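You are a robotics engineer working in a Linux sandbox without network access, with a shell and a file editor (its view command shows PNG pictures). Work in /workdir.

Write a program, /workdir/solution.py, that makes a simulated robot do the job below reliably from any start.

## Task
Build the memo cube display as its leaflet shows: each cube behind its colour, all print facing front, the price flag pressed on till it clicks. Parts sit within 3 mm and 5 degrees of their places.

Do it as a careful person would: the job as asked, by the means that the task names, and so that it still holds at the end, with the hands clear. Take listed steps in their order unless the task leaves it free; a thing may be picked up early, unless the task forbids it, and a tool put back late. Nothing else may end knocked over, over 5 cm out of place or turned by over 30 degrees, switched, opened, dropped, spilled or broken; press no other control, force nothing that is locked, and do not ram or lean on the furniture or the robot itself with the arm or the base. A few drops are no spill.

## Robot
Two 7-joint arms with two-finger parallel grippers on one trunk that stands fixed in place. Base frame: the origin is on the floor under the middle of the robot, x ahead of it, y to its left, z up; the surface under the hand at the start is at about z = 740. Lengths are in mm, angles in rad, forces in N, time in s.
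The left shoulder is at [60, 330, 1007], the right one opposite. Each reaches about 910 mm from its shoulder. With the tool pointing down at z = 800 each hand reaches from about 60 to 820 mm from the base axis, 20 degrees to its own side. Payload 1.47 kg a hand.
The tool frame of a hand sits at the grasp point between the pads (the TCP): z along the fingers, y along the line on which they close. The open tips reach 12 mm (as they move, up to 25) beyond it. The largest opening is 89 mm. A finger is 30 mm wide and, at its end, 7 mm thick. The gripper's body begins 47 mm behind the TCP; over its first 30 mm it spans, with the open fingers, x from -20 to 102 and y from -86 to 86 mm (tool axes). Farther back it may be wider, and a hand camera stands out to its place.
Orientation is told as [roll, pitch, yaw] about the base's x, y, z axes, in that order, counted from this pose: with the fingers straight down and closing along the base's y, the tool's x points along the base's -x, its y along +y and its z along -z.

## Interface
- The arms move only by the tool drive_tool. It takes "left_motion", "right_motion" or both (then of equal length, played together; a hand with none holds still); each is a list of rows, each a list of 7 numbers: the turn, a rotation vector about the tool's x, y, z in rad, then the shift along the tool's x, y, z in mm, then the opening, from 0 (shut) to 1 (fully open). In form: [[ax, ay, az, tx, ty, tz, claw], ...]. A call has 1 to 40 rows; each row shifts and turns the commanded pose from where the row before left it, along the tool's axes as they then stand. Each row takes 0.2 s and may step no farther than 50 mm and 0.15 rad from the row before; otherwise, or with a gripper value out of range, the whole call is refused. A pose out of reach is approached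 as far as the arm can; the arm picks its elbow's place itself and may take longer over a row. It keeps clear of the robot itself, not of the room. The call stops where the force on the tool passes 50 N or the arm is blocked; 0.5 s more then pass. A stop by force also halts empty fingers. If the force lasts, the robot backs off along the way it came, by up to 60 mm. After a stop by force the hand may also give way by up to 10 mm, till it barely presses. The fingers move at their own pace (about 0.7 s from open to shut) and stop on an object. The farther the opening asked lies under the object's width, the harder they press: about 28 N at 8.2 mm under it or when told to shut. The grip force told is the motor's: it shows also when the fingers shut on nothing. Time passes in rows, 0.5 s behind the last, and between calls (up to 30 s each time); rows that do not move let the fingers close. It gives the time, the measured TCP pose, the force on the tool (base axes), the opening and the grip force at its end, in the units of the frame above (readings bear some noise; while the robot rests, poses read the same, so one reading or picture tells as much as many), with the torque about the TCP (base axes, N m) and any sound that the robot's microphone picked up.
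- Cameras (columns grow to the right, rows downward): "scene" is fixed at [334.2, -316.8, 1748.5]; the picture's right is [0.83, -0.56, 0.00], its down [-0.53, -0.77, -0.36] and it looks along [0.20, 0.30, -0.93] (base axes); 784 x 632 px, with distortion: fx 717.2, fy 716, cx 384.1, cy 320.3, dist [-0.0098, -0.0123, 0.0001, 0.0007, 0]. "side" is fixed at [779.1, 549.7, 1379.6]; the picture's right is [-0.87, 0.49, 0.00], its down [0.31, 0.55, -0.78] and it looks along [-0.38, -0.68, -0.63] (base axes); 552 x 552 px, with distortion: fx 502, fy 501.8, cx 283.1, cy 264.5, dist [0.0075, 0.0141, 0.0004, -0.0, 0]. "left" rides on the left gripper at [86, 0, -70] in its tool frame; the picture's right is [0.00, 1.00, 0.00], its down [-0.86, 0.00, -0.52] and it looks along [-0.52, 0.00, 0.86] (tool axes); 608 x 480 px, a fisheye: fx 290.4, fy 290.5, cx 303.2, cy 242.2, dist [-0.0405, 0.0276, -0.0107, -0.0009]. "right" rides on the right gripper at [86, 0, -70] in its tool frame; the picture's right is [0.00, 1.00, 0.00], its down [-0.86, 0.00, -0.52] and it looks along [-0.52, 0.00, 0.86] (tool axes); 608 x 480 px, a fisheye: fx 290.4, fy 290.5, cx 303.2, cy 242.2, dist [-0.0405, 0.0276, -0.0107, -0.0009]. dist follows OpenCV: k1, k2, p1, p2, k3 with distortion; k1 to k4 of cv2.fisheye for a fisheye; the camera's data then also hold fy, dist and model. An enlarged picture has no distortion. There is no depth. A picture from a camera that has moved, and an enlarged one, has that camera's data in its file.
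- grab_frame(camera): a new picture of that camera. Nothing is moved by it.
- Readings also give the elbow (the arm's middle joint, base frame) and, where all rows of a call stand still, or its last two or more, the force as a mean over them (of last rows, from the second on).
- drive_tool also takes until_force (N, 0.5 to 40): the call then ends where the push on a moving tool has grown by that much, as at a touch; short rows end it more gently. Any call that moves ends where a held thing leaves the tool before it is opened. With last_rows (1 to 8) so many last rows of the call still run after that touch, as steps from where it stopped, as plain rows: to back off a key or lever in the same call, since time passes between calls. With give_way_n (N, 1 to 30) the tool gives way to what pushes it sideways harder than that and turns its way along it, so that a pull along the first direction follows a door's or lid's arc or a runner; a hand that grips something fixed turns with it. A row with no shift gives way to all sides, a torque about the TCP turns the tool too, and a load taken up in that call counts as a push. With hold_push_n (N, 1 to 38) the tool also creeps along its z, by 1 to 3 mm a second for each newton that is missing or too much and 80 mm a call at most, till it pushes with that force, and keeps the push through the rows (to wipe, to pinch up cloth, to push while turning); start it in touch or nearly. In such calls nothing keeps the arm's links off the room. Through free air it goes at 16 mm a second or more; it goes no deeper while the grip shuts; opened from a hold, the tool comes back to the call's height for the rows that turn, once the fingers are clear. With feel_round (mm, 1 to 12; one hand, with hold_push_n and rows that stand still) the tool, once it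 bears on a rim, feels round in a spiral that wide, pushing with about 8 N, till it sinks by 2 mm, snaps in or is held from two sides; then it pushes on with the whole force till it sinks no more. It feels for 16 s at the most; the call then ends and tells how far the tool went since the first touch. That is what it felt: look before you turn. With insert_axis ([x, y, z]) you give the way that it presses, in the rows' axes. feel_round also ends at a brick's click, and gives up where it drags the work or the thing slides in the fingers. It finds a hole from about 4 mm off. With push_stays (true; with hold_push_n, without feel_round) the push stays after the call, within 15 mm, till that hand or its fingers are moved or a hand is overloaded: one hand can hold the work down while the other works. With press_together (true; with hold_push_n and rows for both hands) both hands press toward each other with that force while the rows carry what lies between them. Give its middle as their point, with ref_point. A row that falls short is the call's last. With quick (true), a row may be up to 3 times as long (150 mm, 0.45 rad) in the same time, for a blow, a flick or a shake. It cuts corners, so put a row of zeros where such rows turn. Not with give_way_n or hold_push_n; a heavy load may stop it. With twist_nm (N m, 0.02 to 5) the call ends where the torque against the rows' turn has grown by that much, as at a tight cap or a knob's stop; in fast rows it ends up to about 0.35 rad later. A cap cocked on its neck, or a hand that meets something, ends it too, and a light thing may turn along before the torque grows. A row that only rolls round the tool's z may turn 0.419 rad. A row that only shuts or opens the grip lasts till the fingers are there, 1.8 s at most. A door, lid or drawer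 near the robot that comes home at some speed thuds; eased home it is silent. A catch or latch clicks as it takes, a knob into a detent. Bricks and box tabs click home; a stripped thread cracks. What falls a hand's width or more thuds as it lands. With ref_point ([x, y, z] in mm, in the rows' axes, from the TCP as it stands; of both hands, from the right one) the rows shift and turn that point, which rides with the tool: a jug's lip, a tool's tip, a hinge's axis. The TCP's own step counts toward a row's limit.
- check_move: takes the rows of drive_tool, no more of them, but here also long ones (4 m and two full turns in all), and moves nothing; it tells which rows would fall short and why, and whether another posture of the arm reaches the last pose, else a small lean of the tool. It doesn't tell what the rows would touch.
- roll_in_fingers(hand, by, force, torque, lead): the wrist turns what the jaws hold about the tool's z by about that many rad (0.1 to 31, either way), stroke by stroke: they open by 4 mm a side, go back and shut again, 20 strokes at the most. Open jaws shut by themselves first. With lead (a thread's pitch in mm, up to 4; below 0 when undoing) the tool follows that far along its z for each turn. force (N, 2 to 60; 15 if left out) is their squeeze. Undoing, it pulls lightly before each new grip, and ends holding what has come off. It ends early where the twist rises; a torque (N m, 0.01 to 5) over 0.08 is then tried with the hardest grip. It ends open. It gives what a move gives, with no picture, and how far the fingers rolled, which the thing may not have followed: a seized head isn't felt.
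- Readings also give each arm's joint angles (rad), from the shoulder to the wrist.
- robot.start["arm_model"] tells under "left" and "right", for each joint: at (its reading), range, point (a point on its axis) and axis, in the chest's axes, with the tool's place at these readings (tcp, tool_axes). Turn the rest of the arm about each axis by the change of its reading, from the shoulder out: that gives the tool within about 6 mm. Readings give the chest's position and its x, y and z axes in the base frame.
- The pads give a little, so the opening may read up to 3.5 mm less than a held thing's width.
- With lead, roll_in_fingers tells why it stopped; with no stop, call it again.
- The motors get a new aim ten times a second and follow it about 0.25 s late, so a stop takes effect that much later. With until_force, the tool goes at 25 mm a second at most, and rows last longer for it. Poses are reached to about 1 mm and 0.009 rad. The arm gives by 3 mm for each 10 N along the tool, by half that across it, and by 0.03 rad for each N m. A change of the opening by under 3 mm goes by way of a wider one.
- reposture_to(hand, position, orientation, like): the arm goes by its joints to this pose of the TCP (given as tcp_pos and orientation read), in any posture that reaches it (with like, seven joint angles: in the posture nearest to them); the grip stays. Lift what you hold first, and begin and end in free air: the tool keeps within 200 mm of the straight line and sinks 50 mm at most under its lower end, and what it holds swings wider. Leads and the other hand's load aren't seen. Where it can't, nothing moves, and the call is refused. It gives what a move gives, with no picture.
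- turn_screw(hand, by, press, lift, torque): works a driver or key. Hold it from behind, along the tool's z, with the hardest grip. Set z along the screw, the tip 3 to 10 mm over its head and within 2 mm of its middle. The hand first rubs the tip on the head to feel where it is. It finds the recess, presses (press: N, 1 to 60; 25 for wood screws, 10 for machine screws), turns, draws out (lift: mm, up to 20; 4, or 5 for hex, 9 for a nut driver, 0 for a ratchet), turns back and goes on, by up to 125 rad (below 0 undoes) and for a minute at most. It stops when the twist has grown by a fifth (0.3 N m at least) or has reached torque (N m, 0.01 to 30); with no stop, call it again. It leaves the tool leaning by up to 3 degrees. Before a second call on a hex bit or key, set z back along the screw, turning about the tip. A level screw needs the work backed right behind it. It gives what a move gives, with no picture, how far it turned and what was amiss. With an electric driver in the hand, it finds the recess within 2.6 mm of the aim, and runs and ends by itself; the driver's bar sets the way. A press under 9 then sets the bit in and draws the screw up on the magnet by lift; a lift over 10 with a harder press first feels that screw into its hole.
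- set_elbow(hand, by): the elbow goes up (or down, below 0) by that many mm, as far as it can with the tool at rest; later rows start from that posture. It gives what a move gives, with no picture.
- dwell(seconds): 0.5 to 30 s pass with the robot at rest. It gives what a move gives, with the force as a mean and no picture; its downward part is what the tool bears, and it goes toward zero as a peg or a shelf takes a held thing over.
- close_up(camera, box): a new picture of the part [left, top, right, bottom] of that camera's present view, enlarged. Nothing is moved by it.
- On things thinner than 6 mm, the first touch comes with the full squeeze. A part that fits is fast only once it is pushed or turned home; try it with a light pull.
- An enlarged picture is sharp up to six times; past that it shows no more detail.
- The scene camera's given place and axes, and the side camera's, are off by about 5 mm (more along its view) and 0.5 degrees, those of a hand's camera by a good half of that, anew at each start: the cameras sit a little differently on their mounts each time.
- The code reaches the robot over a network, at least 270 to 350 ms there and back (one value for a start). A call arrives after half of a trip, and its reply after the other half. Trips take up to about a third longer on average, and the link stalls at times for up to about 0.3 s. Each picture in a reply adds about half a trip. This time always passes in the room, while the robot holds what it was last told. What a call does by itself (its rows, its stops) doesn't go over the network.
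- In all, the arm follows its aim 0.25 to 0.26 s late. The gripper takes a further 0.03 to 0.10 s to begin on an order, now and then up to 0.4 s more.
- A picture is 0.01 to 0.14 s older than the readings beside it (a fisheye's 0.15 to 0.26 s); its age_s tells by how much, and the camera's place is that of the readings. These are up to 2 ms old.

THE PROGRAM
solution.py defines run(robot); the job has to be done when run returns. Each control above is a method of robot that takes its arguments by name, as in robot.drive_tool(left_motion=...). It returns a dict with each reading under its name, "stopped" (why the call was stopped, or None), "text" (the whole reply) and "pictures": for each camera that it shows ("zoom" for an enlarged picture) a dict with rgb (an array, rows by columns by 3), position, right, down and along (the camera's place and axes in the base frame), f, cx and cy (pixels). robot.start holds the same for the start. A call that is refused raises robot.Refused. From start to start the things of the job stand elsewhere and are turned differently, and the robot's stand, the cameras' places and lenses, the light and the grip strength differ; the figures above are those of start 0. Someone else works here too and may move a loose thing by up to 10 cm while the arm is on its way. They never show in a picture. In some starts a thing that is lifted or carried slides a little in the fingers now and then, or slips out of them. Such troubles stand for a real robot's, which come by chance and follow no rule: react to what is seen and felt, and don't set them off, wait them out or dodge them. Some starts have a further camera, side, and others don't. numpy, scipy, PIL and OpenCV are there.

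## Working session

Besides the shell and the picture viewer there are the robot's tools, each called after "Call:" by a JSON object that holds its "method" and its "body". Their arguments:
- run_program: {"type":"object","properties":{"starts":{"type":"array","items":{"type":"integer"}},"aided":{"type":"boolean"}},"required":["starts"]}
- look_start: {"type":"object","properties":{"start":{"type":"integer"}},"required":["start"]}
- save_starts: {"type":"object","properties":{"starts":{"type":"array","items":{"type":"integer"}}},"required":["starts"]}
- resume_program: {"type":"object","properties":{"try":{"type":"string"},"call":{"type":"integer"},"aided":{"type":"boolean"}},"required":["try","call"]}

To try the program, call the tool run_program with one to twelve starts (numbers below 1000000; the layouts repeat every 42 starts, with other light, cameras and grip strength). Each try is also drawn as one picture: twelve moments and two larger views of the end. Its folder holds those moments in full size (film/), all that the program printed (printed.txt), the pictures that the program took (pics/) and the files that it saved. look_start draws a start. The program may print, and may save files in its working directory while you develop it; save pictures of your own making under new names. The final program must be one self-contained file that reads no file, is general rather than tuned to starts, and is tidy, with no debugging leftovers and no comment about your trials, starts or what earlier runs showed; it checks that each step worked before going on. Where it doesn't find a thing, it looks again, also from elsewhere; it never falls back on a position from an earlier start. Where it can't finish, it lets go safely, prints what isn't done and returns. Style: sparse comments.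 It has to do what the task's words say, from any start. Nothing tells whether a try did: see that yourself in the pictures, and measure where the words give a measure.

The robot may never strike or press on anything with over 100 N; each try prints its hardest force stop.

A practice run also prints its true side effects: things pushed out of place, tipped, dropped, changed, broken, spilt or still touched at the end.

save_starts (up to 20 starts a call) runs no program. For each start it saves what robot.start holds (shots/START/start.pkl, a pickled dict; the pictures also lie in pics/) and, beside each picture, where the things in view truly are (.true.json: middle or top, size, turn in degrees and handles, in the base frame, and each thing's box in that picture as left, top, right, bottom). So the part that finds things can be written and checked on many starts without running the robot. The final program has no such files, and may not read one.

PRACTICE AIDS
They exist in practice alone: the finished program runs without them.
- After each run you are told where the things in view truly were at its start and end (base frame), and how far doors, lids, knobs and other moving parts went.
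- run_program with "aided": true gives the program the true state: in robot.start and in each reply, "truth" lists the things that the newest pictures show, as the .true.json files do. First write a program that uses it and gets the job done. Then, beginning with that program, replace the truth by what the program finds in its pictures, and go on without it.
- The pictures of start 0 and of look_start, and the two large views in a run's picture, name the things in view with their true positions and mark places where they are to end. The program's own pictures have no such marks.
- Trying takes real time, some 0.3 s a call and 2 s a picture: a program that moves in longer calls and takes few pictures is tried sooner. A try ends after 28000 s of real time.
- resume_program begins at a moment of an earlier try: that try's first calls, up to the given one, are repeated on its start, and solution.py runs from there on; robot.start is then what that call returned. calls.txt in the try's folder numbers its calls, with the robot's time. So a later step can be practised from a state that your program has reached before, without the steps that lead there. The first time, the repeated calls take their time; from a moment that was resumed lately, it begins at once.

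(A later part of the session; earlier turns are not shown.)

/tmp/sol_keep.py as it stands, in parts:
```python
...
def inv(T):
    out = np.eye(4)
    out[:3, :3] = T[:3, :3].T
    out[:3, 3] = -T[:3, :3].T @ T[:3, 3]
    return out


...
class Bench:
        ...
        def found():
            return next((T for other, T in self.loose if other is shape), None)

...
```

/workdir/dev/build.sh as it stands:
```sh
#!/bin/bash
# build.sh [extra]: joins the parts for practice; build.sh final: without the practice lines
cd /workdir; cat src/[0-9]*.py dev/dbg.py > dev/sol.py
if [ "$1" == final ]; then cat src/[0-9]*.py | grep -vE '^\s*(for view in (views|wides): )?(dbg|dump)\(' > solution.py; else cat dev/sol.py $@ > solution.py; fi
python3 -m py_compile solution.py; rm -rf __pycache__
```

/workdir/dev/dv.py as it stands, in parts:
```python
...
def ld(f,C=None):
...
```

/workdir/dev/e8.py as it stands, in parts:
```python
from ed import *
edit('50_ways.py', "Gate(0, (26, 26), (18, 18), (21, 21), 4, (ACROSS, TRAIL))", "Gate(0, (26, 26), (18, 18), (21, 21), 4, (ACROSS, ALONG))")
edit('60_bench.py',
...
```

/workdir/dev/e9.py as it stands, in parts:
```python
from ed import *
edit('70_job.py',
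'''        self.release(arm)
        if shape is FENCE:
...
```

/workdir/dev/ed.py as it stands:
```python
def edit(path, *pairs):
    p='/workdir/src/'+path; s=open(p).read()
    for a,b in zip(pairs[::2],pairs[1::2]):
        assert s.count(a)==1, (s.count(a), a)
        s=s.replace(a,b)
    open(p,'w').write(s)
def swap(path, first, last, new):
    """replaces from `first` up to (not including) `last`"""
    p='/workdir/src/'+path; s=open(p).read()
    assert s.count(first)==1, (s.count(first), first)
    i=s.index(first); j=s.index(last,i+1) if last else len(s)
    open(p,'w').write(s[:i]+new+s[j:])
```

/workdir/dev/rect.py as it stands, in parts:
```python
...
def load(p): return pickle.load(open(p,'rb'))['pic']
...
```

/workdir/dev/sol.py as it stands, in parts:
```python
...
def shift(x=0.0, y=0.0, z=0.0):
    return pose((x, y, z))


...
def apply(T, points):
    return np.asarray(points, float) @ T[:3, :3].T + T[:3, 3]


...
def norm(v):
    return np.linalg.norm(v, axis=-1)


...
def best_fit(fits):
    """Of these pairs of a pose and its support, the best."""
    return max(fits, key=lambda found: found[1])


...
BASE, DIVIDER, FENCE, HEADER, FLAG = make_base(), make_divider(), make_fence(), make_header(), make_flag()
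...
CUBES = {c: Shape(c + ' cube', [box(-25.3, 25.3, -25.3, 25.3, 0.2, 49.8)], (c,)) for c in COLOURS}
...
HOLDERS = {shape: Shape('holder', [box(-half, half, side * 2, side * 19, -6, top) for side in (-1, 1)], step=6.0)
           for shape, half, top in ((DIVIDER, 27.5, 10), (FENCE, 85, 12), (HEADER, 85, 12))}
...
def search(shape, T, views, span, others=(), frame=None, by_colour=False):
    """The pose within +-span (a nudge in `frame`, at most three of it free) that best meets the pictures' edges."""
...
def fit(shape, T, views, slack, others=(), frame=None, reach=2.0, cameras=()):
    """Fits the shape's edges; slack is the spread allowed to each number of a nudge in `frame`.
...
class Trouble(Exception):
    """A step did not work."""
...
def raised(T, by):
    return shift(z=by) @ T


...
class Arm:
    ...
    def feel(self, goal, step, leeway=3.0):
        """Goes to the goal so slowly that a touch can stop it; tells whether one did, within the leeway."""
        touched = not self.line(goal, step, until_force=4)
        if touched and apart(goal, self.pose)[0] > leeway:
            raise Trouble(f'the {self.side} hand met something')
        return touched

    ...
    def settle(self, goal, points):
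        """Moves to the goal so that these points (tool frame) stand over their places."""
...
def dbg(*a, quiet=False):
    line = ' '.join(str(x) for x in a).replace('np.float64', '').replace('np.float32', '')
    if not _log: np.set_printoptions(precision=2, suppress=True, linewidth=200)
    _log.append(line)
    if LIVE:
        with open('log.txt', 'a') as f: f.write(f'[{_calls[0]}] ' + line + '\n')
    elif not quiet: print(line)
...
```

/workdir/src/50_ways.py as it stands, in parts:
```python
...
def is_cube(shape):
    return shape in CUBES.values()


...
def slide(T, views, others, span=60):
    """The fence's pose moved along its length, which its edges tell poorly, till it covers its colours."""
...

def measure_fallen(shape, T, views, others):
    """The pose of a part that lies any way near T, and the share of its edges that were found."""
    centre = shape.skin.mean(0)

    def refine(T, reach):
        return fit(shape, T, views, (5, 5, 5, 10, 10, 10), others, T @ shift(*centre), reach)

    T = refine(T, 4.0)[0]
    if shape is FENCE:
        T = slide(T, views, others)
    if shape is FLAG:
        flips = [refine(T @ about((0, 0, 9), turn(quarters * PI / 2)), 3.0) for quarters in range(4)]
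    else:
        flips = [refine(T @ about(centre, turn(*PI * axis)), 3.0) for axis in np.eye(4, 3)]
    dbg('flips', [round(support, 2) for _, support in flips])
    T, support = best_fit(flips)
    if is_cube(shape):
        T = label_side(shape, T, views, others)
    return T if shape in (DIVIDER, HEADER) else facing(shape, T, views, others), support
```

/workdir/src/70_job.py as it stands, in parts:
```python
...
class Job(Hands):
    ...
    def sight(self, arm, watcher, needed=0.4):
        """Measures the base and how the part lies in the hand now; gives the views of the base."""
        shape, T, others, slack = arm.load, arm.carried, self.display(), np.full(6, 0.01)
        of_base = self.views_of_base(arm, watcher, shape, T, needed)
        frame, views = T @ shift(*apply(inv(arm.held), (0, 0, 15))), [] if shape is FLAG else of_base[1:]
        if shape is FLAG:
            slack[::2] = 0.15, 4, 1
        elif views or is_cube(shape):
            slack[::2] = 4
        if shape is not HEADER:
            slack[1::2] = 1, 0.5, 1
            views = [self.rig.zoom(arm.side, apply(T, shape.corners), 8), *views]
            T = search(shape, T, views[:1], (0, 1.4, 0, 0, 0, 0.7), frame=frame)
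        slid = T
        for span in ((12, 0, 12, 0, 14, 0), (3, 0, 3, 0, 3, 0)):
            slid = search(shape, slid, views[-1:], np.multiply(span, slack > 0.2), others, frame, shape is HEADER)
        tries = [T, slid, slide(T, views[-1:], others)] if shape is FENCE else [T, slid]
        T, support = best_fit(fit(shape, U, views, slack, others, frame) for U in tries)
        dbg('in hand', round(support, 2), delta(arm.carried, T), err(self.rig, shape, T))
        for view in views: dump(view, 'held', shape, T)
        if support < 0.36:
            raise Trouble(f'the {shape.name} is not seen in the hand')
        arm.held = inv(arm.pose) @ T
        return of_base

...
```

View /workdir/out/a.png

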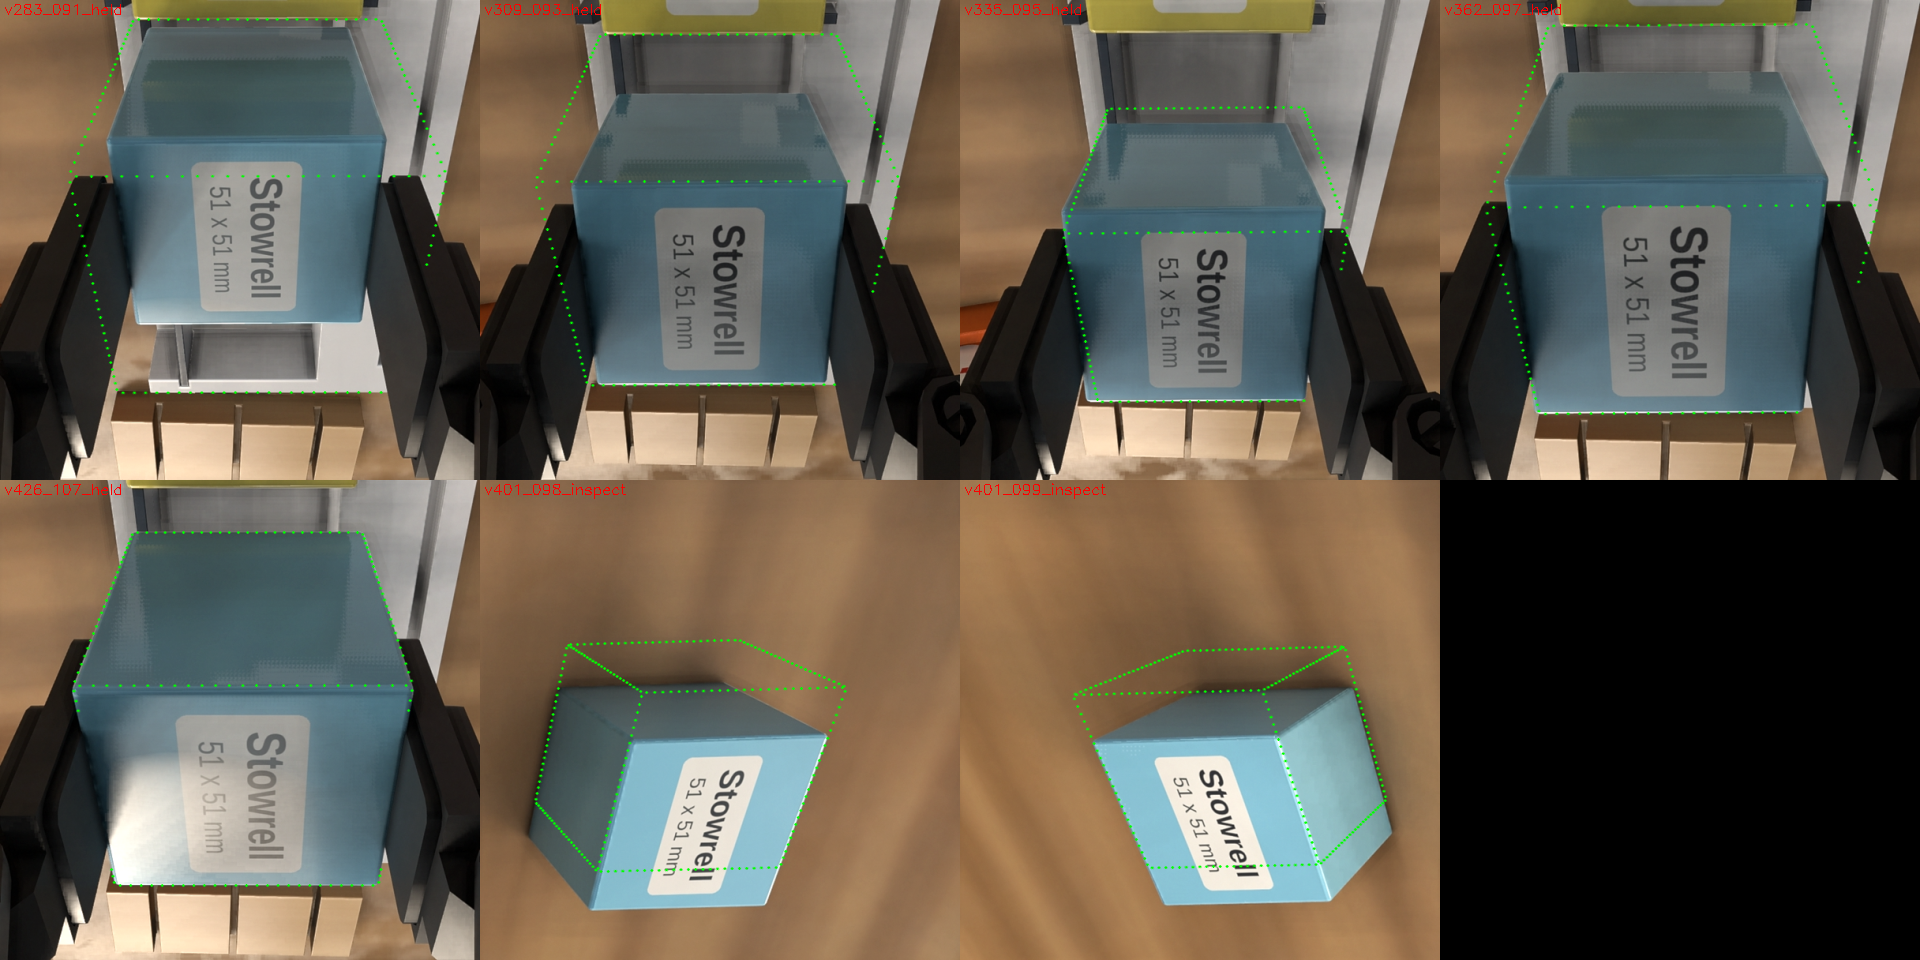

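```bash
cd /workdir && python3 - <<'E'
import glob,re,collections,numpy as np
P={'divider':[(24.5,24.5),(7.5,7.5),(2.2,2.2)],'fence':[(22,34),(22,22)],'header':[(22,29),(17,22),(2.2,2.2)],'flag':[(6.5,6.5)],'cube':[(28,28),(21,21),(2.2,2.2)]}
for f in sorted(glob.glob('/workdir/runs/02[0-9]_*/log.txt')):
    L=open(f).readlines()
    for i,l in enumerate(L):
        if m:=re.search(r'==== (.*) \d+',l): name=m[1].split()[-1]
        if 'in hand' in l: g=-1
        if m:=re.search(r'peck \((.*?)\) (\[\[.*?\]\]) (\w+) \[(.*?)\]',l):
            g+=m[1]=='0, 0'
            h=np.array(eval(m[2]))[:,2]; F=list(map(float,m[4].split()))
            if g<len(P[name]) and m[3]=='False' and F[2]<2 and not (h<P[name][g]).all():
                nxt=next((x.strip()[:90] for x in L[i+1:] if 'TROUBLE' in x or 'placed' in x or 'lean' in x),'')
                print(f[14:-8],name,g,h,F[2],'->',nxt[:50])
E
```

```text
020_start4 fence 0 [22.2 30.7] 0.6 -> [196] TROUBLE the fence rests on a wall
021_start0 divider 1 [7.  7.5] 1.3 -> [490] TROUBLE the divider did not go in
024_start79 fence 0 [22.5 31. ] 1.0 -> [250] placed 0.91 [0.04 0.63 0.41] [ 1.81 -0.08 -0
024_start86 cube 0 [31.2 31.3] -0.3 -> [368] placed 0.82 [ 0.32  0.31 -0.25] [-0.49  0.55
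024_start86 cube 1 [22.7 22.8] -1.3 -> [368] placed 0.82 [ 0.32  0.31 -0.25] [-0.49  0.55
026_start116 cube 1 [22.2 22.2] -0.1 -> [335] placed 0.76 [ 1.2   0.79 -0.44] [ 0.48 -1.38
026_start128 cube 0 [28.9 28.6] 1.6 -> [290] TROUBLE the blue cube did not go in
026_start131 fence 1 [16.2 23. ] 0.8 -> [205] TROUBLE the fence rests on a wall
027_start130 cube 0 [28.3 28.5] -1.3 -> [367] placed 0.97 [ 0.2   0.43 -0.71] [-0.48  0.34
028_start158 divider 1 [7.4 7.5] 1.0 -> [115] placed 0.82 [-0.25 -0.36  0.35] [-1.04 -0.26
029_start163 cube 1 [21.1 21.2] -0.61 -> [362] placed 0.88 [-0.08  0.53  0.22] [ 0.31 -0.06
029_start170 fence 1 [16.3 24.3] 1.7 -> [208] TROUBLE the fence rests on a wall
```

```bash
cd /workdir/dev && python3 - <<'E'
from ed import *
edit('50_ways.py', '''def measure_fallen(shape, T, views, others):
''', '''def measure_held(shape, T, views, others, slack, frame):
    """The pose of a part that may have slid in the fingers, and the share of its edges that were found."""
    def follow(U):
        for span in ((12, 0, 12, 0, 14, 0), (3, 0, 3, 0, 3, 0)):
            U = search(shape, U, views[-1:], np.multiply(span, slack > 0.2), others, frame, shape is HEADER)
        return fit(shape, U, views, slack, others, frame)

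    fits = [fit(shape, T, views, slack, others, frame), follow(T)]
    if best_fit(fits)[1] < 0.7 and slack[2] > 0.2:
        far = [raised(T, -12), raised(T, -24)]
        far += [slide(U, views[-1:], others) for U in (T, *far) if shape is FENCE]
        fits += [(U, support - 0.08) for U, support in map(follow, far)]
    return best_fit(fits)


def measure_fallen(shape, T, views, others):
''')
swap('70_job.py', '''        slid = T
''', '''        dbg('in hand\'''', '''        T, support = measure_held(shape, T, views, others, slack, frame)
''')
edit('70_job.py', '''        if support < 0.36:
            raise Trouble(f'the {shape.name} is not seen in the hand')''', '''        if support < (0.4 if shape in HOLDERS else 0.6):
            raise Trouble(f'the {shape.name} is not seen in the hand')''',
'''        arm.settle(first, apply(held, ends[:1]))
''', '''        arm.feel(first, 5.0)
        arm.settle(first, apply(held, ends[:1]))
''')
E
cd .. && dev/build.sh && cat > dev/t24.py <<'E'
from dv import *
import collections,re
SH={s.name:s for s in (BASE,DIVIDER,FENCE,HEADER,FLAG,*CUBES.values())}
G=collections.defaultdict(list)
for f in sorted(glob.glob(f'/workdir/runs/{sys.argv[1]}/v*_held.pkl')):
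    d=pickle.load(open(f,'rb')); G[f.rsplit('_',2)[0]].append((f,d['T'],SH[d['shape']]))
S=collections.defaultdict(list)
for k,fs in G.items():
    views=[ld(f) for f,_,_ in fs]; _,T,shape=fs[0]
    tools=[U for s,U,g in views[0].blockers]; tool=min(tools,key=lambda U:norm(U[:3,3]-T[:3,3]))
    slack=np.full(6,0.01)
    if shape is FLAG: slack[::2]=0.15,4,1
    elif len(views)>(shape is not HEADER) or is_cube(shape): slack[::2]=4
    if shape is not HEADER: slack[1::2]=1,.5,1
    out=[]
    for up in (0,8,14,20):
        P=raised(T,up); frame=P@shift(*apply(inv(P)@tool,(0,0,15)))
        t=time.time(); U,s=measure_held(shape,P,views,[],slack,frame)
        e=norm(apply(U,shape.corners)-apply(T,shape.corners)).max()
        out.append((round(e,1),round(s,2))); S[shape.name.split()[-1],up].append((e,s,time.time()-t))
    if max(o[0] for o in out)>2.5: print(k[14:],shape.name,str(out).replace('np.float64',''))
for k,v in S.items():
    v=np.array(v); print(k,len(v),'bad',(v[:,0]>2.5).sum(),'t',v[:,2].mean().round(2))
E
python3 dev/t24.py '029_*'
```

```text
029_start157/v428 flag [((0.2), (0.9)), ((0.2), (0.9)), ((3.7), (0.83)), ((0.1), (0.82))]
029_start164/v426 flag [((0.1), (1.0)), ((0.1), (1.0)), ((1.0), (1.0)), ((3.0), (0.78))]
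029_start166/v067 divider [((0.0), (0.74)), ((0.0), (0.74)), ((0.0), (0.74)), ((19.4), (0.7))]
029_start166/v283 blue cube [((24.7), (0.71)), ((24.7), (0.71)), ((24.7), (0.71)), ((18.8), (0.52))]
029_start166/v309 blue cube [((0.0), (0.48)), ((0.0), (0.48)), ((3.1), (0.47)), ((0.0), (0.4))]
029_start166/v335 blue cube [((6.7), (0.58)), ((3.9), (0.51)), ((3.9), (0.52)), ((31.1), (0.44))]
029_start166/v362 blue cube [((0.2), (0.47)), ((0.2), (0.47)), ((24.7), (0.55)), ((24.7), (0.53))]
029_start168/v179 fence [((0.0), (0.8)), ((10.2), (0.72)), ((5.9), (0.73)), ((0.0), (0.72))]
029_start169/v402 flag [((0.2), (0.97)), ((0.2), (0.97)), ((0.2), (0.97)), ((8.0), (0.81))]
029_start170/v197 fence [((0.0), (0.55)), ((56.3), (0.56)), ((0.0), (0.55)), ((56.3), (0.56))]
029_start170/v212 fence [((0.3), (0.61)), ((0.3), (0.61)), ((0.3), (0.61)), ((55.5), (0.54))]
029_start170/v239 fence [((2.9), (0.47)), ((3.0), (0.47)), ((3.0), (0.47)), ((3.0), (0.39))]
029_start171/v183 divider [((0.2), (0.96)), ((8.0), (0.83)), ((14.0), (0.88)), ((20.0), (0.79))]
029_start172/v183 fence [((0.0), (0.88)), ((10.7), (0.75)), ((0.0), (0.88)), ((0.0), (0.8))]
029_start173/v400 flag [((0.1), (0.94)), ((0.2), (0.94)), ((3.1), (0.86)), ((7.8), (0.7))]
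('divider', 0) 36 bad 0 t 0.09
('divider', 8) 36 bad 1 t 0.06
('divider', 14) 36 bad 1 t 0.07
('divider', 20) 36 bad 2 t 0.12
('fence', 0) 30 bad 1 t 0.26
('fence', 8) 30 bad 4 t 0.23
('fence', 14) 30 bad 2 t 0.23
('fence', 20) 30 bad 3 t 0.49
('cube', 0) 52 bad 2 t 0.08
('cube', 8) 52 bad 2 t 0.06
('cube', 14) 52 bad 4 t 0.06
('cube', 20) 52 bad 3 t 0.12
('header', 0) 12 bad 0 t 0.19
('header', 8) 12 bad 0 t 0.14
('header', 14) 12 bad 0 t 0.16
('header', 20) 12 bad 0 t 0.3
('flag', 0) 12 bad 0 t 0.04
('flag', 8) 12 bad 0 t 0.03
('flag', 14) 12 bad 2 t 0.03
('flag', 20) 12 bad 3 t 0.04
```

```bash
cd /workdir/dev && python3 - <<'E'
from ed import *
swap('50_ways.py', '''def measure_held(''', '''def measure_fallen(''', '''def measure_held(shape, T, views, others, slack, frame):
    """The pose of a part that may have slid in the fingers, and the share of its edges that were found."""
    fits = [fit(shape, T, views, slack, others, frame)]
    for sunk in (0, 10, 20) if slack[2] > 0.2 else ():
        U = raised(T, -sunk)
        for span in ((12, 0, 12, 0, 14, 0), (3, 0, 3, 0, 3, 0)):
            U = search(shape, U, views[-1:], np.multiply(span, slack > 0.2), others, frame, shape is HEADER)
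        U, support = fit(shape, U, views, slack, others, frame)
        fits.append((U, support - 0.06 * bool(sunk)))
    return best_fit(fits)


''')
E
cd .. && dev/build.sh && python3 dev/t24.py '02[89]_*' | grep -v "start166\|start157/v2"
```

```text
028_start151/v230 fence [((0.1), (0.79)), ((10.5), (0.76)), ((6.4), (0.77)), ((10.5), (0.71))]
028_start152/v182 fence [((0.1), (0.86)), ((0.2), (0.86)), ((6.8), (0.81)), ((0.1), (0.8))]
028_start153/v201 fence [((0.1), (0.56)), ((6.3), (0.54)), ((1.3), (0.55)), ((33.8), (0.56))]
028_start154/v185 fence [((0.0), (0.84)), ((0.1), (0.78)), ((0.1), (0.78)), ((7.0), (0.71))]
028_start154/v388 flag [((0.1), (1.0)), ((0.1), (1.0)), ((1.0), (1.0)), ((3.9), (0.97))]
028_start155/v188 fence [((0.1), (0.75)), ((10.7), (0.73)), ((6.7), (0.71)), ((0.1), (0.69))]
028_start156/v210 fence [((0.1), (0.78)), ((4.0), (0.76)), ((0.1), (0.73)), ((0.1), (0.72))]
028_start160/v440 flag [((0.2), (1.0)), ((0.2), (1.0)), ((0.2), (1.0)), ((6.3), (0.95))]
029_start168/v179 fence [((0.0), (0.8)), ((0.1), (0.74)), ((0.1), (0.74)), ((6.3), (0.65))]
029_start170/v239 fence [((2.9), (0.47)), ((3.0), (0.47)), ((3.0), (0.47)), ((3.0), (0.41))]
029_start171/v183 divider [((0.2), (0.96)), ((8.0), (0.83)), ((14.0), (0.88)), ((20.0), (0.79))]
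('divider', 0) 73 bad 0 t 0.16
('divider', 8) 73 bad 1 t 0.13
('divider', 14) 73 bad 1 t 0.12
('divider', 20) 73 bad 2 t 0.11
('fence', 0) 60 bad 1 t 0.24
('fence', 8) 60 bad 6 t 0.22
('fence', 14) 60 bad 4 t 0.22
('fence', 20) 60 bad 8 t 0.22
('cube', 0) 97 bad 2 t 0.14
('cube', 8) 97 bad 2 t 0.12
('cube', 14) 97 bad 3 t 0.11
('cube', 20) 97 bad 3 t 0.11
('header', 0) 23 bad 0 t 0.31
('header', 8) 23 bad 0 t 0.26
('header', 14) 23 bad 0 t 0.27
('header', 20) 23 bad 0 t 0.26
('flag', 0) 23 bad 0 t 0.06
('flag', 8) 23 bad 0 t 0.05
('flag', 14) 23 bad 0 t 0.05
('flag', 20) 23 bad 2 t 0.05
```

Call:
{"method": "run_program", "body": {"starts": [166,174,175,176,177,178,179,180,181,182,183,184], "aided": true}}

```text
start 166: the program ran to its end; ended at 1078 s after 546 calls; force stops 0; side effects: none; picture: runs/030_start166/film.png
truly, at the start (base frame, mm): display base middle [526.0, -13.0, 757.0], turned -6.0 degrees; divider middle [730.0, -15.0, 762.0], turned -98.0 degrees; divider middle [725.0, -54.0, 762.0], turned -98.0 degrees; divider middle [719.0, -94.0, 762.0], turned -98.0 degrees; front fence middle [774.0, -285.0, 758.0], turned 148.0 degrees; header board middle [750.0, -324.0, 808.0], turned 148.0 degrees; memo cube middle [661.0, 221.0, 765.0], turned -111.0 degrees; memo cube middle [728.0, 68.0, 765.0], turned -93.0 degrees; memo cube middle [519.0, 210.0, 765.0], turned 88.0 degrees; memo cube middle [456.0, 110.0, 765.0], turned -61.0 degrees; price flag middle [628.0, -148.0, 772.0], turned -83.0 degrees; marker cap middle [555.0, 320.0, 756.0], turned -90.0 degrees; nib holder middle [625.0, 320.0, 766.0], turned -90.0 degrees; marker cap middle [555.0, 380.0, 756.0], turned -90.0 degrees; nib holder middle [625.0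, 380.0, 766.0], turned -90.0 degrees; ink cartridge middle [715.0, 335.0, 803.0], turned -90.0 degrees
truly, at the end (base frame, mm): display base middle [526.0, -13.0, 757.0], turned -6.0 degrees; divider middle [525.0, -25.0, 764.0], turned -6.0 degrees; divider middle [469.0, -19.0, 764.0], turned -6.0 degrees; divider middle [581.0, -31.0, 764.0], turned -6.0 degrees; front fence middle [522.0, -51.0, 763.0], turned -6.0 degrees; header board middle [530.0, 29.0, 813.0], turned -6.0 degrees; memo cube middle [442.0, -15.0, 776.0], turned -7.0 degrees; memo cube middle [496.0, -19.0, 776.0], turned -6.0 degrees; memo cube middle [554.0, -26.0, 776.0], turned -6.0 degrees; memo cube middle [609.0, -32.0, 776.0], turned -6.0 degrees; price flag middle [595.0, 23.0, 898.0], turned -6.0 degrees; marker cap middle [555.0, 440.0, 756.0], turned -90.0 degrees; marker cap middle [555.0, 380.0, 756.0], turned -90.0 degrees; marker block middle [590.0, 600.0, 757.0], turned -90.0 degrees
the divider slipped out of the fingers
the divider slipped out of the fingers
the base is not where it was
the right hand did not get to [529.  28. 910.]
calls 546 cpu 45 {'drive_tool': (355, 681), 'set_elbow': (18, 26), 'grab_frame': (46, 109), 'close_up': (127, 274)}

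start 174: the program ran to its end; ended at 777 s after 442 calls; force stops 0; side effects: none; picture: runs/030_start174/film.png
truly, at the start (base frame, mm): display base middle [466.0, -43.0, 757.0], turned -65.0 degrees; divider middle [616.0, -25.0, 762.0], turned -60.0 degrees; divider middle [636.0, -60.0, 762.0], turned -60.0 degrees; divider middle [656.0, -95.0, 762.0], turned -60.0 degrees; front fence middle [571.0, -320.0, 758.0], turned -157.0 degrees; header board middle [589.0, -362.0, 808.0], turned -157.0 degrees; memo cube middle [696.0, 212.0, 765.0], turned -109.0 degrees; memo cube middle [683.0, 113.0, 765.0], turned -124.0 degrees; memo cube middle [388.0, 233.0, 765.0], turned -74.0 degrees; memo cube middle [497.0, 170.0, 765.0], turned -134.0 degrees; price flag middle [641.0, -188.0, 772.0], turned -109.0 degrees; marker cap middle [505.0, 320.0, 756.0], turned -90.0 degrees; nib holder middle [575.0, 320.0, 766.0], turned -90.0 degrees; marker cap middle [505.0, 380.0, 756.0], turned -90.0 degrees; board holder middle [581.0, -342.0, 749.0], turned -157.0 degrees; divider holder middle [635.0, -60.0, 748.0], turned -60.0 degrees
truly, at the end (base frame, mm): display base middle [466.0, -43.0, 757.0], turned -65.0 degrees; divider middle [480.0, -98.0, 764.0], turned -65.0 degrees; divider middle [432.0, 3.0, 764.0], turned -65.0 degrees; divider middle [456.0, -48.0, 764.0], turned -65.0 degrees; front fence middle [432.0, -59.0, 763.0], turned -65.0 degrees; header board middle [504.0, -24.0, 813.0], turned -65.0 degrees; memo cube middle [422.0, 29.0, 776.0], turned -65.0 degrees; memo cube middle [446.0, -21.0, 776.0], turned -65.0 degrees; memo cube middle [469.0, -73.0, 776.0], turned -65.0 degrees; memo cube middle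 [494.0, -123.0, 776.0], turned -65.0 degrees; price flag middle [532.0, -83.0, 899.0], turned -65.0 degrees; marker cap middle [505.0, 440.0, 756.0], turned -90.0 degrees; marker cap middle [505.0, 380.0, 756.0], turned -90.0 degrees; marker block middle [540.0, 600.0, 757.0], turned -90.0 degrees; nib holder middle [575.0, 440.0, 766.0], turned -90.0 degrees; marker cap middle [505.0, 320.0, 756.0], turned -90.0 degrees
the left hand met something
calls 442 cpu 35 {'drive_tool': (273, 496), 'set_elbow': (21, 30), 'grab_frame': (36, 92), 'close_up': (111, 262), 'reposture_to': (1, 3)}

start 175: the program ran to its end; ended at 851 s after 442 calls; force stops 0; side effects: none; picture: runs/030_start175/film.png
truly, at the start (base frame, mm): display base middle [460.0, 19.0, 757.0], turned -169.0 degrees; divider middle [636.0, 104.0, 762.0], turned -84.0 degrees; divider middle [640.0, 64.0, 762.0], turned -84.0 degrees; divider middle [645.0, 24.0, 762.0], turned -84.0 degrees; front fence middle [532.0, -214.0, 758.0], turned 150.0 degrees; header board middle [509.0, -253.0, 808.0], turned 150.0 degrees; memo cube middle [612.0, 309.0, 765.0], turned -102.0 degrees; memo cube middle [619.0, 204.0, 765.0], turned -98.0 degrees; memo cube middle [538.0, 311.0, 765.0], turned -83.0 degrees; memo cube middle [446.0, 144.0, 765.0], turned -88.0 degrees; price flag middle [651.0, -101.0, 772.0], turned 144.0 degrees; board holder middle [520.0, -234.0, 749.0], turned 150.0 degrees; marker cap middle [505.0, 370.0, 756.0], turned -90.0 degrees; nib holder middle [575.0, 370.0, 766.0], turned -90.0 degrees; marker cap middle [505.0, 430.0, 756.0], turned -90.0 degrees; ink cartridge middle [665.0, 385.0, 803.0], turned -90.0 degrees
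truly, at the end (base frame, mm): display base middle [460.0, 19.0, 757.0], turned -169.0 degrees; divider middle [458.0, 30.0, 764.0], turned -169.0 degrees; divider middle [513.0, 41.0, 764.0], turned -169.0 degrees; divider middle [403.0, 20.0, 764.0], turned -170.0 degrees; front fence middle [453.0, 56.0, 763.0], turned -169.0 degrees; header board middle [467.0, -22.0, 813.0], turned -169.0 degrees; memo cube middle [541.0, 44.0, 776.0], turned -169.0 degrees; memo cube middle [486.0, 34.0, 776.0], turned -169.0 degrees; memo cube middle [432.0, 23.0, 776.0], turned -170.0 degrees; memo cube middle [377.0, 13.0, 776.0], turned -169.0 degrees; price flag middle [403.0, -34.0, 898.0], turned -169.0 degrees; marker cap middle [505.0, 490.0, 756.0], turned -90.0 degrees; marker cap middle [505.0, 430.0, 756.0], turned -90.0 degrees; marker cap middle [505.0, 370.0, 756.0], turned -90.0 degrees; nib holder middle [575.0, 490.0, 766.0], turned -90.0 degrees; marker block middle [540.0, 650.0, 757.0], turned -90.0 degrees
the green cube slipped out of the fingers
calls 442 cpu 39 {'set_elbow': (19, 34), 'drive_tool': (272, 569), 'grab_frame': (36, 90), 'close_up': (114, 304), 'reposture_to': (1, 4)}

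start 176: the program ran to its end; ended at 769 s after 424 calls; force stops 0; side effects: none; picture: runs/030_start176/film.png
truly, at the start (base frame, mm): display base middle [530.0, 0.0, 757.0], turned -104.0 degrees; divider middle [679.0, 22.0, 762.0], turned -73.0 degrees; divider middle [690.0, -16.0, 762.0], turned -73.0 degrees; divider middle [702.0, -55.0, 762.0], turned -73.0 degrees; front fence middle [494.0, -279.0, 758.0], turned 147.0 degrees; header board middle [469.0, -317.0, 808.0], turned 147.0 degrees; memo cube middle [632.0, 279.0, 765.0], turned 66.0 degrees; memo cube middle [693.0, 164.0, 765.0], turned -135.0 degrees; memo cube middle [424.0, 279.0, 765.0], turned -158.0 degrees; memo cube middle [547.0, 239.0, 765.0], turned -55.0 degrees; price flag middle [593.0, -170.0, 772.0], turned -108.0 degrees; board holder middle [481.0, -299.0, 749.0], turned 147.0 degrees; marker cap middle [505.0, 370.0, 756.0], turned -90.0 degrees; divider holder middle [690.0, -16.0, 748.0], turned -73.0 degrees; nib holder middle [575.0, 370.0, 766.0], turned -90.0 degrees; marker cap middle [505.0, 430.0, 756.0], turned -90.0 degrees
truly, at the end (base frame, mm): display base middle [530.0, 0.0, 757.0], turned -104.0 degrees; divider middle [519.0, 3.0, 764.0], turned -104.0 degrees; divider middle [532.0, 57.0, 764.0], turned -104.0 degrees; divider middle [505.0, -51.0, 764.0], turned -104.0 degrees; front fence middle [493.0, 10.0, 763.0], turned -104.0 degrees; header board middle [570.0, -9.0, 813.0], turned -104.0 degrees; memo cube middle [541.0, 84.0, 776.0], turned -104.0 degrees; memo cube middle [527.0, 31.0, 776.0], turned -104.0 degrees; memo cube middle [513.0, -23.0, 776.0], turned -104.0 degrees; memo cube middle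 [501.0, -77.0, 776.0], turned -104.0 degrees; price flag middle [554.0, -72.0, 898.0], turned -104.0 degrees; marker cap middle [505.0, 490.0, 756.0], turned -90.0 degrees; marker cap middle [505.0, 430.0, 756.0], turned -90.0 degrees; marker cap middle [505.0, 370.0, 756.0], turned -90.0 degrees; nib holder middle [575.0, 490.0, 766.0], turned -90.0 degrees; marker block middle [540.0, 650.0, 757.0], turned -90.0 degrees
calls 424 cpu 37 {'drive_tool': (272, 512), 'grab_frame': (32, 91), 'close_up': (106, 269), 'set_elbow': (14, 21)}

start 177: the program ran to its end; ended at 748 s after 411 calls; force stops 0; side effects: none; picture: runs/030_start177/film.png
truly, at the start (base frame, mm): display base middle [560.0, 1.0, 757.0], turned -92.0 degrees; divider middle [722.0, -14.0, 762.0], turned -79.0 degrees; divider middle [729.0, -53.0, 762.0], turned -79.0 degrees; divider middle [737.0, -93.0, 762.0], turned -79.0 degrees; front fence middle [660.0, -265.0, 758.0], turned 178.0 degrees; header board middle [659.0, -311.0, 808.0], turned 178.0 degrees; memo cube middle [688.0, 288.0, 765.0], turned 42.0 degrees; memo cube middle [705.0, 152.0, 765.0], turned -44.0 degrees; memo cube middle [434.0, 167.0, 765.0], turned -69.0 degrees; memo cube middle [610.0, 181.0, 765.0], turned -77.0 degrees; price flag middle [578.0, -203.0, 772.0], turned -54.0 degrees; marker block middle [590.0, 650.0, 757.0], turned -90.0 degrees; marker cap middle [555.0, 490.0, 756.0], turned -90.0 degrees; marker barrel middle [614.0, 815.0, 751.0], turned -90.0 degrees; nib holder middle [625.0, 490.0, 766.0], turned -90.0 degrees; marker cap middle [555.0, 430.0, 756.0], turned -90.0 degrees
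truly, at the end (base frame, mm): display base middle [560.0, 1.0, 757.0], turned -92.0 degrees; divider middle [550.0, 57.0, 764.0], turned -92.0 degrees; divider middle [549.0, 1.0, 764.0], turned -92.0 degrees; divider middle [547.0, -55.0, 764.0], turned -91.0 degrees; front fence middle [523.0, 2.0, 763.0], turned -92.0 degrees; header board middle [603.0, 0.0, 813.0], turned -92.0 degrees; memo cube middle [553.0, 84.0, 776.0], turned -92.0 degrees; memo cube middle [551.0, 29.0, 776.0], turned -92.0 degrees; memo cube middle [550.0, -27.0, 776.0], turned -92.0 degrees; memo cube middle [549.0, -82.0, 776.0], turned -92.0 degrees; price flag middle [601.0, -65.0, 898.0], turned -91.0 degrees; marker cap middle [555.0, 490.0, 756.0], turned -90.0 degrees; marker cap middle [555.0, 430.0, 756.0], turned -90.0 degrees; marker cap middle [555.0, 370.0, 756.0], turned -90.0 degrees
calls 411 cpu 35 {'drive_tool': (259, 480), 'set_elbow': (14, 18), 'grab_frame': (32, 73), 'close_up': (106, 240)}

start 178: the program ran to its end; ended at 819 s after 452 calls; force stops 0; side effects: none; picture: runs/030_start178/film.png
truly, at the start (base frame, mm): display base middle [405.0, -143.0, 757.0], turned -94.0 degrees; divider middle [673.0, -73.0, 762.0], turned -73.0 degrees; divider middle [685.0, -112.0, 762.0], turned -73.0 degrees; divider middle [697.0, -150.0, 762.0], turned -73.0 degrees; front fence middle [682.0, -379.0, 758.0], turned 155.0 degrees; header board middle [663.0, -421.0, 808.0], turned 155.0 degrees; memo cube middle [618.0, 124.0, 765.0], turned -68.0 degrees; memo cube middle [587.0, -81.0, 765.0], turned -89.0 degrees; memo cube middle [597.0, 35.0, 765.0], turned -68.0 degrees; memo cube middle [514.0, 83.0, 765.0], turned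 -96.0 degrees; price flag middle [613.0, -239.0, 772.0], turned -118.0 degrees; marker cap middle [505.0, 220.0, 756.0], turned -90.0 degrees; nib holder middle [575.0, 220.0, 766.0], turned -90.0 degrees; marker cap middle [505.0, 280.0, 756.0], turned -90.0 degrees; ink cartridge middle [665.0, 235.0, 803.0], turned -90.0 degrees; nib holder middle [575.0, 280.0, 766.0], turned -90.0 degrees
truly, at the end (base frame, mm): display base middle [405.0, -143.0, 757.0], turned -94.0 degrees; divider middle [390.0, -198.0, 764.0], turned -94.0 degrees; divider middle [398.0, -87.0, 764.0], turned -95.0 degrees; divider middle [394.0, -142.0, 764.0], turned -94.0 degrees; front fence middle [367.0, -140.0, 763.0], turned -94.0 degrees; header board middle [447.0, -146.0, 813.0], turned -94.0 degrees; memo cube middle [402.0, -60.0, 776.0], turned -95.0 degrees; memo cube middle [398.0, -114.0, 776.0], turned -95.0 degrees; memo cube middle [394.0, -170.0, 776.0], turned -94.0 degrees; memo cube middle [390.0, -225.0, 776.0], turned -94.0 degrees; price flag middle [443.0, -210.0, 898.0], turned -94.0 degrees; marker block middle [540.0, 500.0, 757.0], turned -90.0 degrees; marker cap middle [505.0, 340.0, 756.0], turned -90.0 degrees; marker cap middle [505.0, 280.0, 756.0], turned -90.0 degrees
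calls 452 cpu 37 {'drive_tool': (275, 553), 'set_elbow': (20, 35), 'grab_frame': (36, 104), 'close_up': (119, 322), 'reposture_to': (2, 4)}

start 179: the program ran to its end; ended at 744 s after 416 calls; force stops 0; side effects: none; picture: runs/030_start179/film.png
truly, at the start (base frame, mm): display base middle [439.0, -108.0, 757.0], turned -28.0 degrees; divider middle [626.0, -123.0, 762.0], turned -88.0 degrees; divider middle [627.0, -163.0, 762.0], turned -88.0 degrees; divider middle [628.0, -203.0, 762.0], turned -88.0 degrees; front fence middle [574.0, -353.0, 758.0], turned 165.0 degrees; header board middle [562.0, -397.0, 808.0], turned 165.0 degrees; memo cube middle [619.0, 188.0, 765.0], turned -88.0 degrees; memo cube middle [635.0, 54.0, 765.0], turned -60.0 degrees; memo cube middle [418.0, 188.0, 765.0], turned 127.0 degrees; memo cube middle [447.0, 83.0, 765.0], turned 15.0 degrees; price flag middle [641.0, -271.0, 772.0], turned -88.0 degrees; marker cap middle [505.0, 270.0, 756.0], turned -90.0 degrees; nib holder middle [575.0, 270.0, 766.0], turned -90.0 degrees; board holder middle [568.0, -376.0, 749.0], turned 165.0 degrees; marker cap middle [505.0, 330.0, 756.0], turned -90.0 degrees; divider holder middle [627.0, -163.0, 748.0], turned -88.0 degrees
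truly, at the end (base frame, mm): display base middle [439.0, -108.0, 757.0], turned -28.0 degrees; divider middle [483.0, -144.0, 764.0], turned -28.0 degrees; divider middle [385.0, -93.0, 764.0], turned -27.0 degrees; divider middle [434.0, -118.0, 764.0], turned -28.0 degrees; front fence middle [422.0, -142.0, 763.0], turned -28.0 degrees; header board middle [459.0, -71.0, 813.0], turned -28.0 degrees; memo cube middle [361.0, -79.0, 776.0], turned -28.0 degrees; memo cube middle [410.0, -104.0, 776.0], turned -28.0 degrees; memo cube middle [459.0, -129.0, 776.0], turned -28.0 degrees; memo cube middle [509.0, -156.0, 776.0], turned -28.0 degrees; price flag middle [517.0, -101.0, 898.0], turned -28.0 degrees; marker cap middle [505.0, 390.0, 756.0], turned -90.0 degrees; marker block middle [540.0, 550.0, 757.0], turned -90.0 degrees; marker cap middle [505.0, 330.0, 756.0], turned -90.0 degrees; nib holder middle [575.0, 390.0, 766.0], turned -90.0 degrees
calls 416 cpu 33 {'drive_tool': (260, 547), 'set_elbow': (18, 29), 'grab_frame': (32, 90), 'close_up': (106, 305)}

start 180: the program ran to its end; ended at 883 s after 493 calls; force stops 0; side effects: none; picture: runs/030_start180/film.png
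truly, at the start (base frame, mm): display base middle [468.0, -19.0, 757.0], turned -32.0 degrees; divider middle [678.0, 22.0, 762.0], turned -102.0 degrees; divider middle [670.0, -17.0, 762.0], turned -102.0 degrees; divider middle [662.0, -56.0, 762.0], turned -102.0 degrees; front fence middle [546.0, -253.0, 758.0], turned -178.0 degrees; header board middle [548.0, -298.0, 808.0], turned -178.0 degrees; memo cube middle [630.0, 265.0, 765.0], turned -94.0 degrees; memo cube middle [604.0, 146.0, 765.0], turned -103.0 degrees; memo cube middle [404.0, 176.0, 765.0], turned -76.0 degrees; memo cube middle [505.0, 139.0, 765.0], turned -122.0 degrees; price flag middle [640.0, -164.0, 772.0], turned -72.0 degrees; board holder middle [547.0, -277.0, 749.0], turned -178.0 degrees; divider holder middle [669.0, -17.0, 748.0], turned -102.0 degrees; marker cap middle [505.0, 370.0, 756.0], turned -90.0 degrees; nib holder middle [575.0, 370.0, 766.0], turned -90.0 degrees
truly, at the end (base frame, mm): display base middle [467.0, -17.0, 757.0], turned -32.0 degrees; divider middle [414.0, 2.0, 764.0], turned -32.0 degrees; divider middle [461.0, -27.0, 764.0], turned -32.0 degrees; divider middle [508.0, -57.0, 764.0], turned -32.0 degrees; front fence middle [447.0, -50.0, 763.0], turned -32.0 degrees; header board middle [490.0, 18.0, 813.0], turned -32.0 degrees; memo cube middle [391.0, 18.0, 776.0], turned -32.0 degrees; memo cube middle [439.0, -11.0, 776.0], turned -32.0 degrees; memo cube middle [486.0, -40.0, 776.0], turned -32.0 degrees; memo cube middle [533.0, -71.0, 776.0], turned -32.0 degrees; price flag middle [545.0, -16.0, 898.0], turned -32.0 degrees; marker cap middle [505.0, 490.0, 756.0], turned -90.0 degrees; marker cap middle [505.0, 430.0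, 756.0], turned -90.0 degrees; marker cap middle [505.0, 370.0, 756.0], turned -90.0 degrees; nib holder middle [575.0, 490.0, 766.0], turned -90.0 degrees; marker block middle [540.0, 650.0, 757.0], turned -90.0 degrees
the yellow cube did not go in
the green cube has moved
the green cube slipped out of the fingers
calls 493 cpu 40 {'set_elbow': (18, 27), 'drive_tool': (317, 666), 'grab_frame': (40, 98), 'close_up': (118, 311)}

start 181: the program ran to its end; ended at 888 s after 481 calls; force stops 0; side effects: none; picture: runs/030_start181/film.png
truly, at the start (base frame, mm): display base middle [445.0, -91.0, 757.0], turned 19.0 degrees; divider middle [666.0, -79.0, 762.0], turned -88.0 degrees; divider middle [667.0, -119.0, 762.0], turned -88.0 degrees; divider middle [669.0, -159.0, 762.0], turned -88.0 degrees; front fence middle [739.0, -314.0, 758.0], turned 178.0 degrees; header board middle [737.0, -359.0, 808.0], turned 178.0 degrees; memo cube middle [754.0, 162.0, 765.0], turned -112.0 degrees; memo cube middle [660.0, 113.0, 765.0], turned 61.0 degrees; memo cube middle [482.0, 184.0, 765.0], turned -75.0 degrees; memo cube middle [552.0, 101.0, 765.0], turned -66.0 degrees; price flag middle [546.0, -241.0, 772.0], turned 23.0 degrees; divider holder middle [667.0, -119.0, 748.0], turned -88.0 degrees; board holder middle [738.0, -338.0, 749.0], turned 178.0 degrees; marker cap middle [555.0, 320.0, 756.0], turned -90.0 degrees
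truly, at the end (base frame, mm): display base middle [445.0, -91.0, 757.0], turned 19.0 degrees; divider middle [449.0, -102.0, 764.0], turned 19.0 degrees; divider middle [396.0, -119.0, 764.0], turned 19.0 degrees; divider middle [502.0, -84.0, 764.0], turned 18.0 degrees; front fence middle [457.0, -127.0, 763.0], turned 18.0 degrees; header board middle [432.0, -50.0, 813.0], turned 19.0 degrees; memo cube middle [369.0, -126.0, 776.0], turned 18.0 degrees; memo cube middle [421.0, -109.0, 776.0], turned 19.0 degrees; memo cube middle [475.0, -92.0, 776.0], turned 19.0 degrees; memo cube middle [528.0, -74.0, 776.0], turned 18.0 degrees; price flag middle [494.0, -30.0, 898.0], turned 19.0 degrees; marker cap middle [555.0, 440.0, 756.0], turned -90.0 degrees; marker cap middle [555.0, 380.0, 756.0], turned -90.0 degrees; marker block middle [590.0, 600.0, 757.0], turned -90.0 degrees
the fence rests on a wall
calls 481 cpu 38 {'drive_tool': (285, 551), 'set_elbow': (25, 38), 'grab_frame': (41, 101), 'close_up': (127, 310), 'reposture_to': (3, 10)}

start 182: the program ran to its end; ended at 900 s after 478 calls; force stops 0; side effects: none; picture: runs/030_start182/film.png
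truly, at the start (base frame, mm): display base middle [459.0, -53.0, 757.0], turned 26.0 degrees; divider middle [699.0, -83.0, 762.0], turned -106.0 degrees; divider middle [688.0, -121.0, 762.0], turned -106.0 degrees; divider middle [677.0, -160.0, 762.0], turned -106.0 degrees; front fence middle [747.0, -264.0, 758.0], turned 165.0 degrees; header board middle [736.0, -308.0, 808.0], turned 165.0 degrees; memo cube middle [735.0, 154.0, 765.0], turned 88.0 degrees; memo cube middle [639.0, 38.0, 765.0], turned -85.0 degrees; memo cube middle [469.0, 156.0, 765.0], turned 71.0 degrees; memo cube middle [553.0, 94.0, 765.0], turned -109.0 degrees; price flag middle [591.0, -273.0, 772.0], turned -56.0 degrees; marker cap middle [555.0, 320.0, 756.0], turned -90.0 degrees; nib holder middle [625.0, 320.0, 766.0], turned -90.0 degrees; marker cap middle [555.0, 380.0, 756.0], turned -90.0 degrees; nib holder middle [625.0, 380.0, 766.0], turned -90.0 degrees; ink cartridge middle [715.0, 335.0, 803.0], turned -90.0 degrees
truly, at the end (base frame, mm): display base middle [459.0, -53.0, 757.0], turned 26.0 degrees; divider middle [514.0, -39.0, 764.0], turned 26.0 degrees; divider middle [464.0, -63.0, 764.0], turned 26.0 degrees; divider middle [414.0, -87.0, 764.0], turned 26.0 degrees; front fence middle [476.0, -87.0, 763.0], turned 26.0 degrees; header board middle [441.0, -15.0, 813.0], turned 26.0 degrees; memo cube middle [389.0, -99.0, 776.0], turned 26.0 degrees; memo cube middle [439.0, -74.0, 776.0], turned 26.0 degrees; memo cube middle [489.0, -50.0, 776.0], turned 26.0 degrees; memo cube middle [539.0, -25.0, 776.0], turned 26.0 degrees; price flag middle [500.0, 14.0, 898.0], turned 26.0 degrees; marker cap middle [555.0, 440.0, 756.0], turned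 -90.0 degrees; marker cap middle [555.0, 380.0, 756.0], turned -90.0 degrees; marker block middle [590.0, 600.0, 757.0], turned -90.0 degrees
the green cube has moved
calls 478 cpu 36 {'drive_tool': (298, 573), 'set_elbow': (23, 34), 'grab_frame': (41, 97), 'close_up': (115, 273), 'reposture_to': (1, 3)}

start 183: the program ran to its end; ended at 780 s after 416 calls; force stops 0; side effects: none; picture: runs/030_start183/film.png
truly, at the start (base frame, mm): display base middle [429.0, -129.0, 757.0], turned -92.0 degrees; divider middle [694.0, 38.0, 762.0], turned -129.0 degrees; divider middle [669.0, 7.0, 762.0], turned -129.0 degrees; divider middle [643.0, -24.0, 762.0], turned -129.0 degrees; front fence middle [621.0, -294.0, 758.0], turned 163.0 degrees; header board middle [608.0, -337.0, 808.0], turned 163.0 degrees; memo cube middle [739.0, 213.0, 765.0], turned -155.0 degrees; memo cube middle [642.0, 119.0, 765.0], turned -91.0 degrees; memo cube middle [483.0, 314.0, 765.0], turned -68.0 degrees; memo cube middle [474.0, 93.0, 765.0], turned 99.0 degrees; price flag middle [592.0, -134.0, 772.0], turned -49.0 degrees; divider holder middle [668.0, 8.0, 748.0], turned -129.0 degrees; marker cap middle [555.0, 370.0, 756.0], turned -90.0 degrees; board holder middle [614.0, -317.0, 749.0], turned 163.0 degrees; nib holder middle [625.0, 370.0, 766.0], turned -90.0 degrees; marker cap middle [555.0, 430.0, 756.0], turned -90.0 degrees
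truly, at the end (base frame, mm): display base middle [429.0, -129.0, 757.0], turned -92.0 degrees; divider middle [418.0, -128.0, 764.0], turned -92.0 degrees; divider middle [416.0, -183.0, 764.0], turned -92.0 degrees; divider middle [420.0, -72.0, 764.0], turned -92.0 degrees; front fence middle [392.0, -127.0, 763.0], turned -92.0 degrees; header board middle [473.0, -130.0, 813.0], turned -92.0 degrees; memo cube middle [423.0, -45.0, 776.0], turned -92.0 degrees; memo cube middle [421.0, -99.0, 776.0], turned -92.0 degrees; memo cube middle [419.0, -155.0, 776.0], turned -92.0 degrees; memo cube middle [417.0, -211.0, 776.0], turned -92.0 degrees; price flag middle [472.0, -195.0, 898.0], turned -92.0 degrees; marker cap middle [555.0, 490.0, 756.0], turned -90.0 degrees; marker cap middle [555.0, 430.0, 756.0], turned -90.0 degrees; marker cap middle [555.0, 370.0, 756.0], turned -90.0 degrees
calls 416 cpu 34 {'drive_tool': (260, 535), 'set_elbow': (17, 25), 'grab_frame': (32, 91), 'close_up': (106, 275), 'reposture_to': (1, 4)}

start 184: the program ran to its end; ended at 860 s after 460 calls; force stops 0; side effects: none; picture: runs/030_start184/film.png
truly, at the start (base frame, mm): display base middle [452.0, -69.0, 757.0], turned 166.0 degrees; divider middle [690.0, -118.0, 762.0], turned -115.0 degrees; divider middle [672.0, -154.0, 762.0], turned -115.0 degrees; divider middle [655.0, -190.0, 762.0], turned -115.0 degrees; front fence middle [565.0, -334.0, 758.0], turned -180.0 degrees; header board middle [565.0, -380.0, 808.0], turned -180.0 degrees; memo cube middle [703.0, 61.0, 765.0], turned -125.0 degrees; memo cube middle [579.0, 97.0, 765.0], turned -108.0 degrees; memo cube middle [457.0, 203.0, 765.0], turned -116.0 degrees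; memo cube middle [497.0, 79.0, 765.0], turned -112.0 degrees; price flag middle [535.0, -260.0, 772.0], turned -100.0 degrees; marker cap middle [505.0, 270.0, 756.0], turned -90.0 degrees; nib holder middle [575.0, 270.0, 766.0], turned -90.0 degrees; marker cap middle [505.0, 330.0, 756.0], turned -90.0 degrees; ink cartridge middle [665.0, 285.0, 803.0], turned -90.0 degrees; nib holder middle [575.0, 330.0, 766.0], turned -90.0 degrees
truly, at the end (base frame, mm): display base middle [452.0, -69.0, 757.0], turned 166.0 degrees; divider middle [508.0, -72.0, 764.0], turned 165.0 degrees; divider middle [400.0, -44.0, 764.0], turned 166.0 degrees; divider middle [454.0, -58.0, 764.0], turned 166.0 degrees; front fence middle [461.0, -32.0, 763.0], turned 166.0 degrees; header board middle [441.0, -110.0, 813.0], turned 166.0 degrees; memo cube middle [535.0, -80.0, 776.0], turned 165.0 degrees; memo cube middle [480.0, -67.0, 776.0], turned 165.0 degrees; memo cube middle [427.0, -53.0, 776.0], turned 165.0 degrees; memo cube middle [373.0, -39.0, 776.0], turned 165.0 degrees; price flag middle [378.0, -94.0, 898.0], turned 166.0 degrees; marker cap middle [505.0, 390.0, 756.0], turned -90.0 degrees; marker block middle [540.0, 550.0, 757.0], turned -90.0 degrees; marker cap middle [505.0, 330.0, 756.0], turned -90.0 degrees; nib holder middle [575.0, 390.0, 766.0], turned -90.0 degrees
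the blue cube has moved
calls 460 cpu 38 {'drive_tool': (281, 588), 'set_elbow': (21, 33), 'grab_frame': (41, 107), 'close_up': (115, 301), 'reposture_to': (2, 5)}
```

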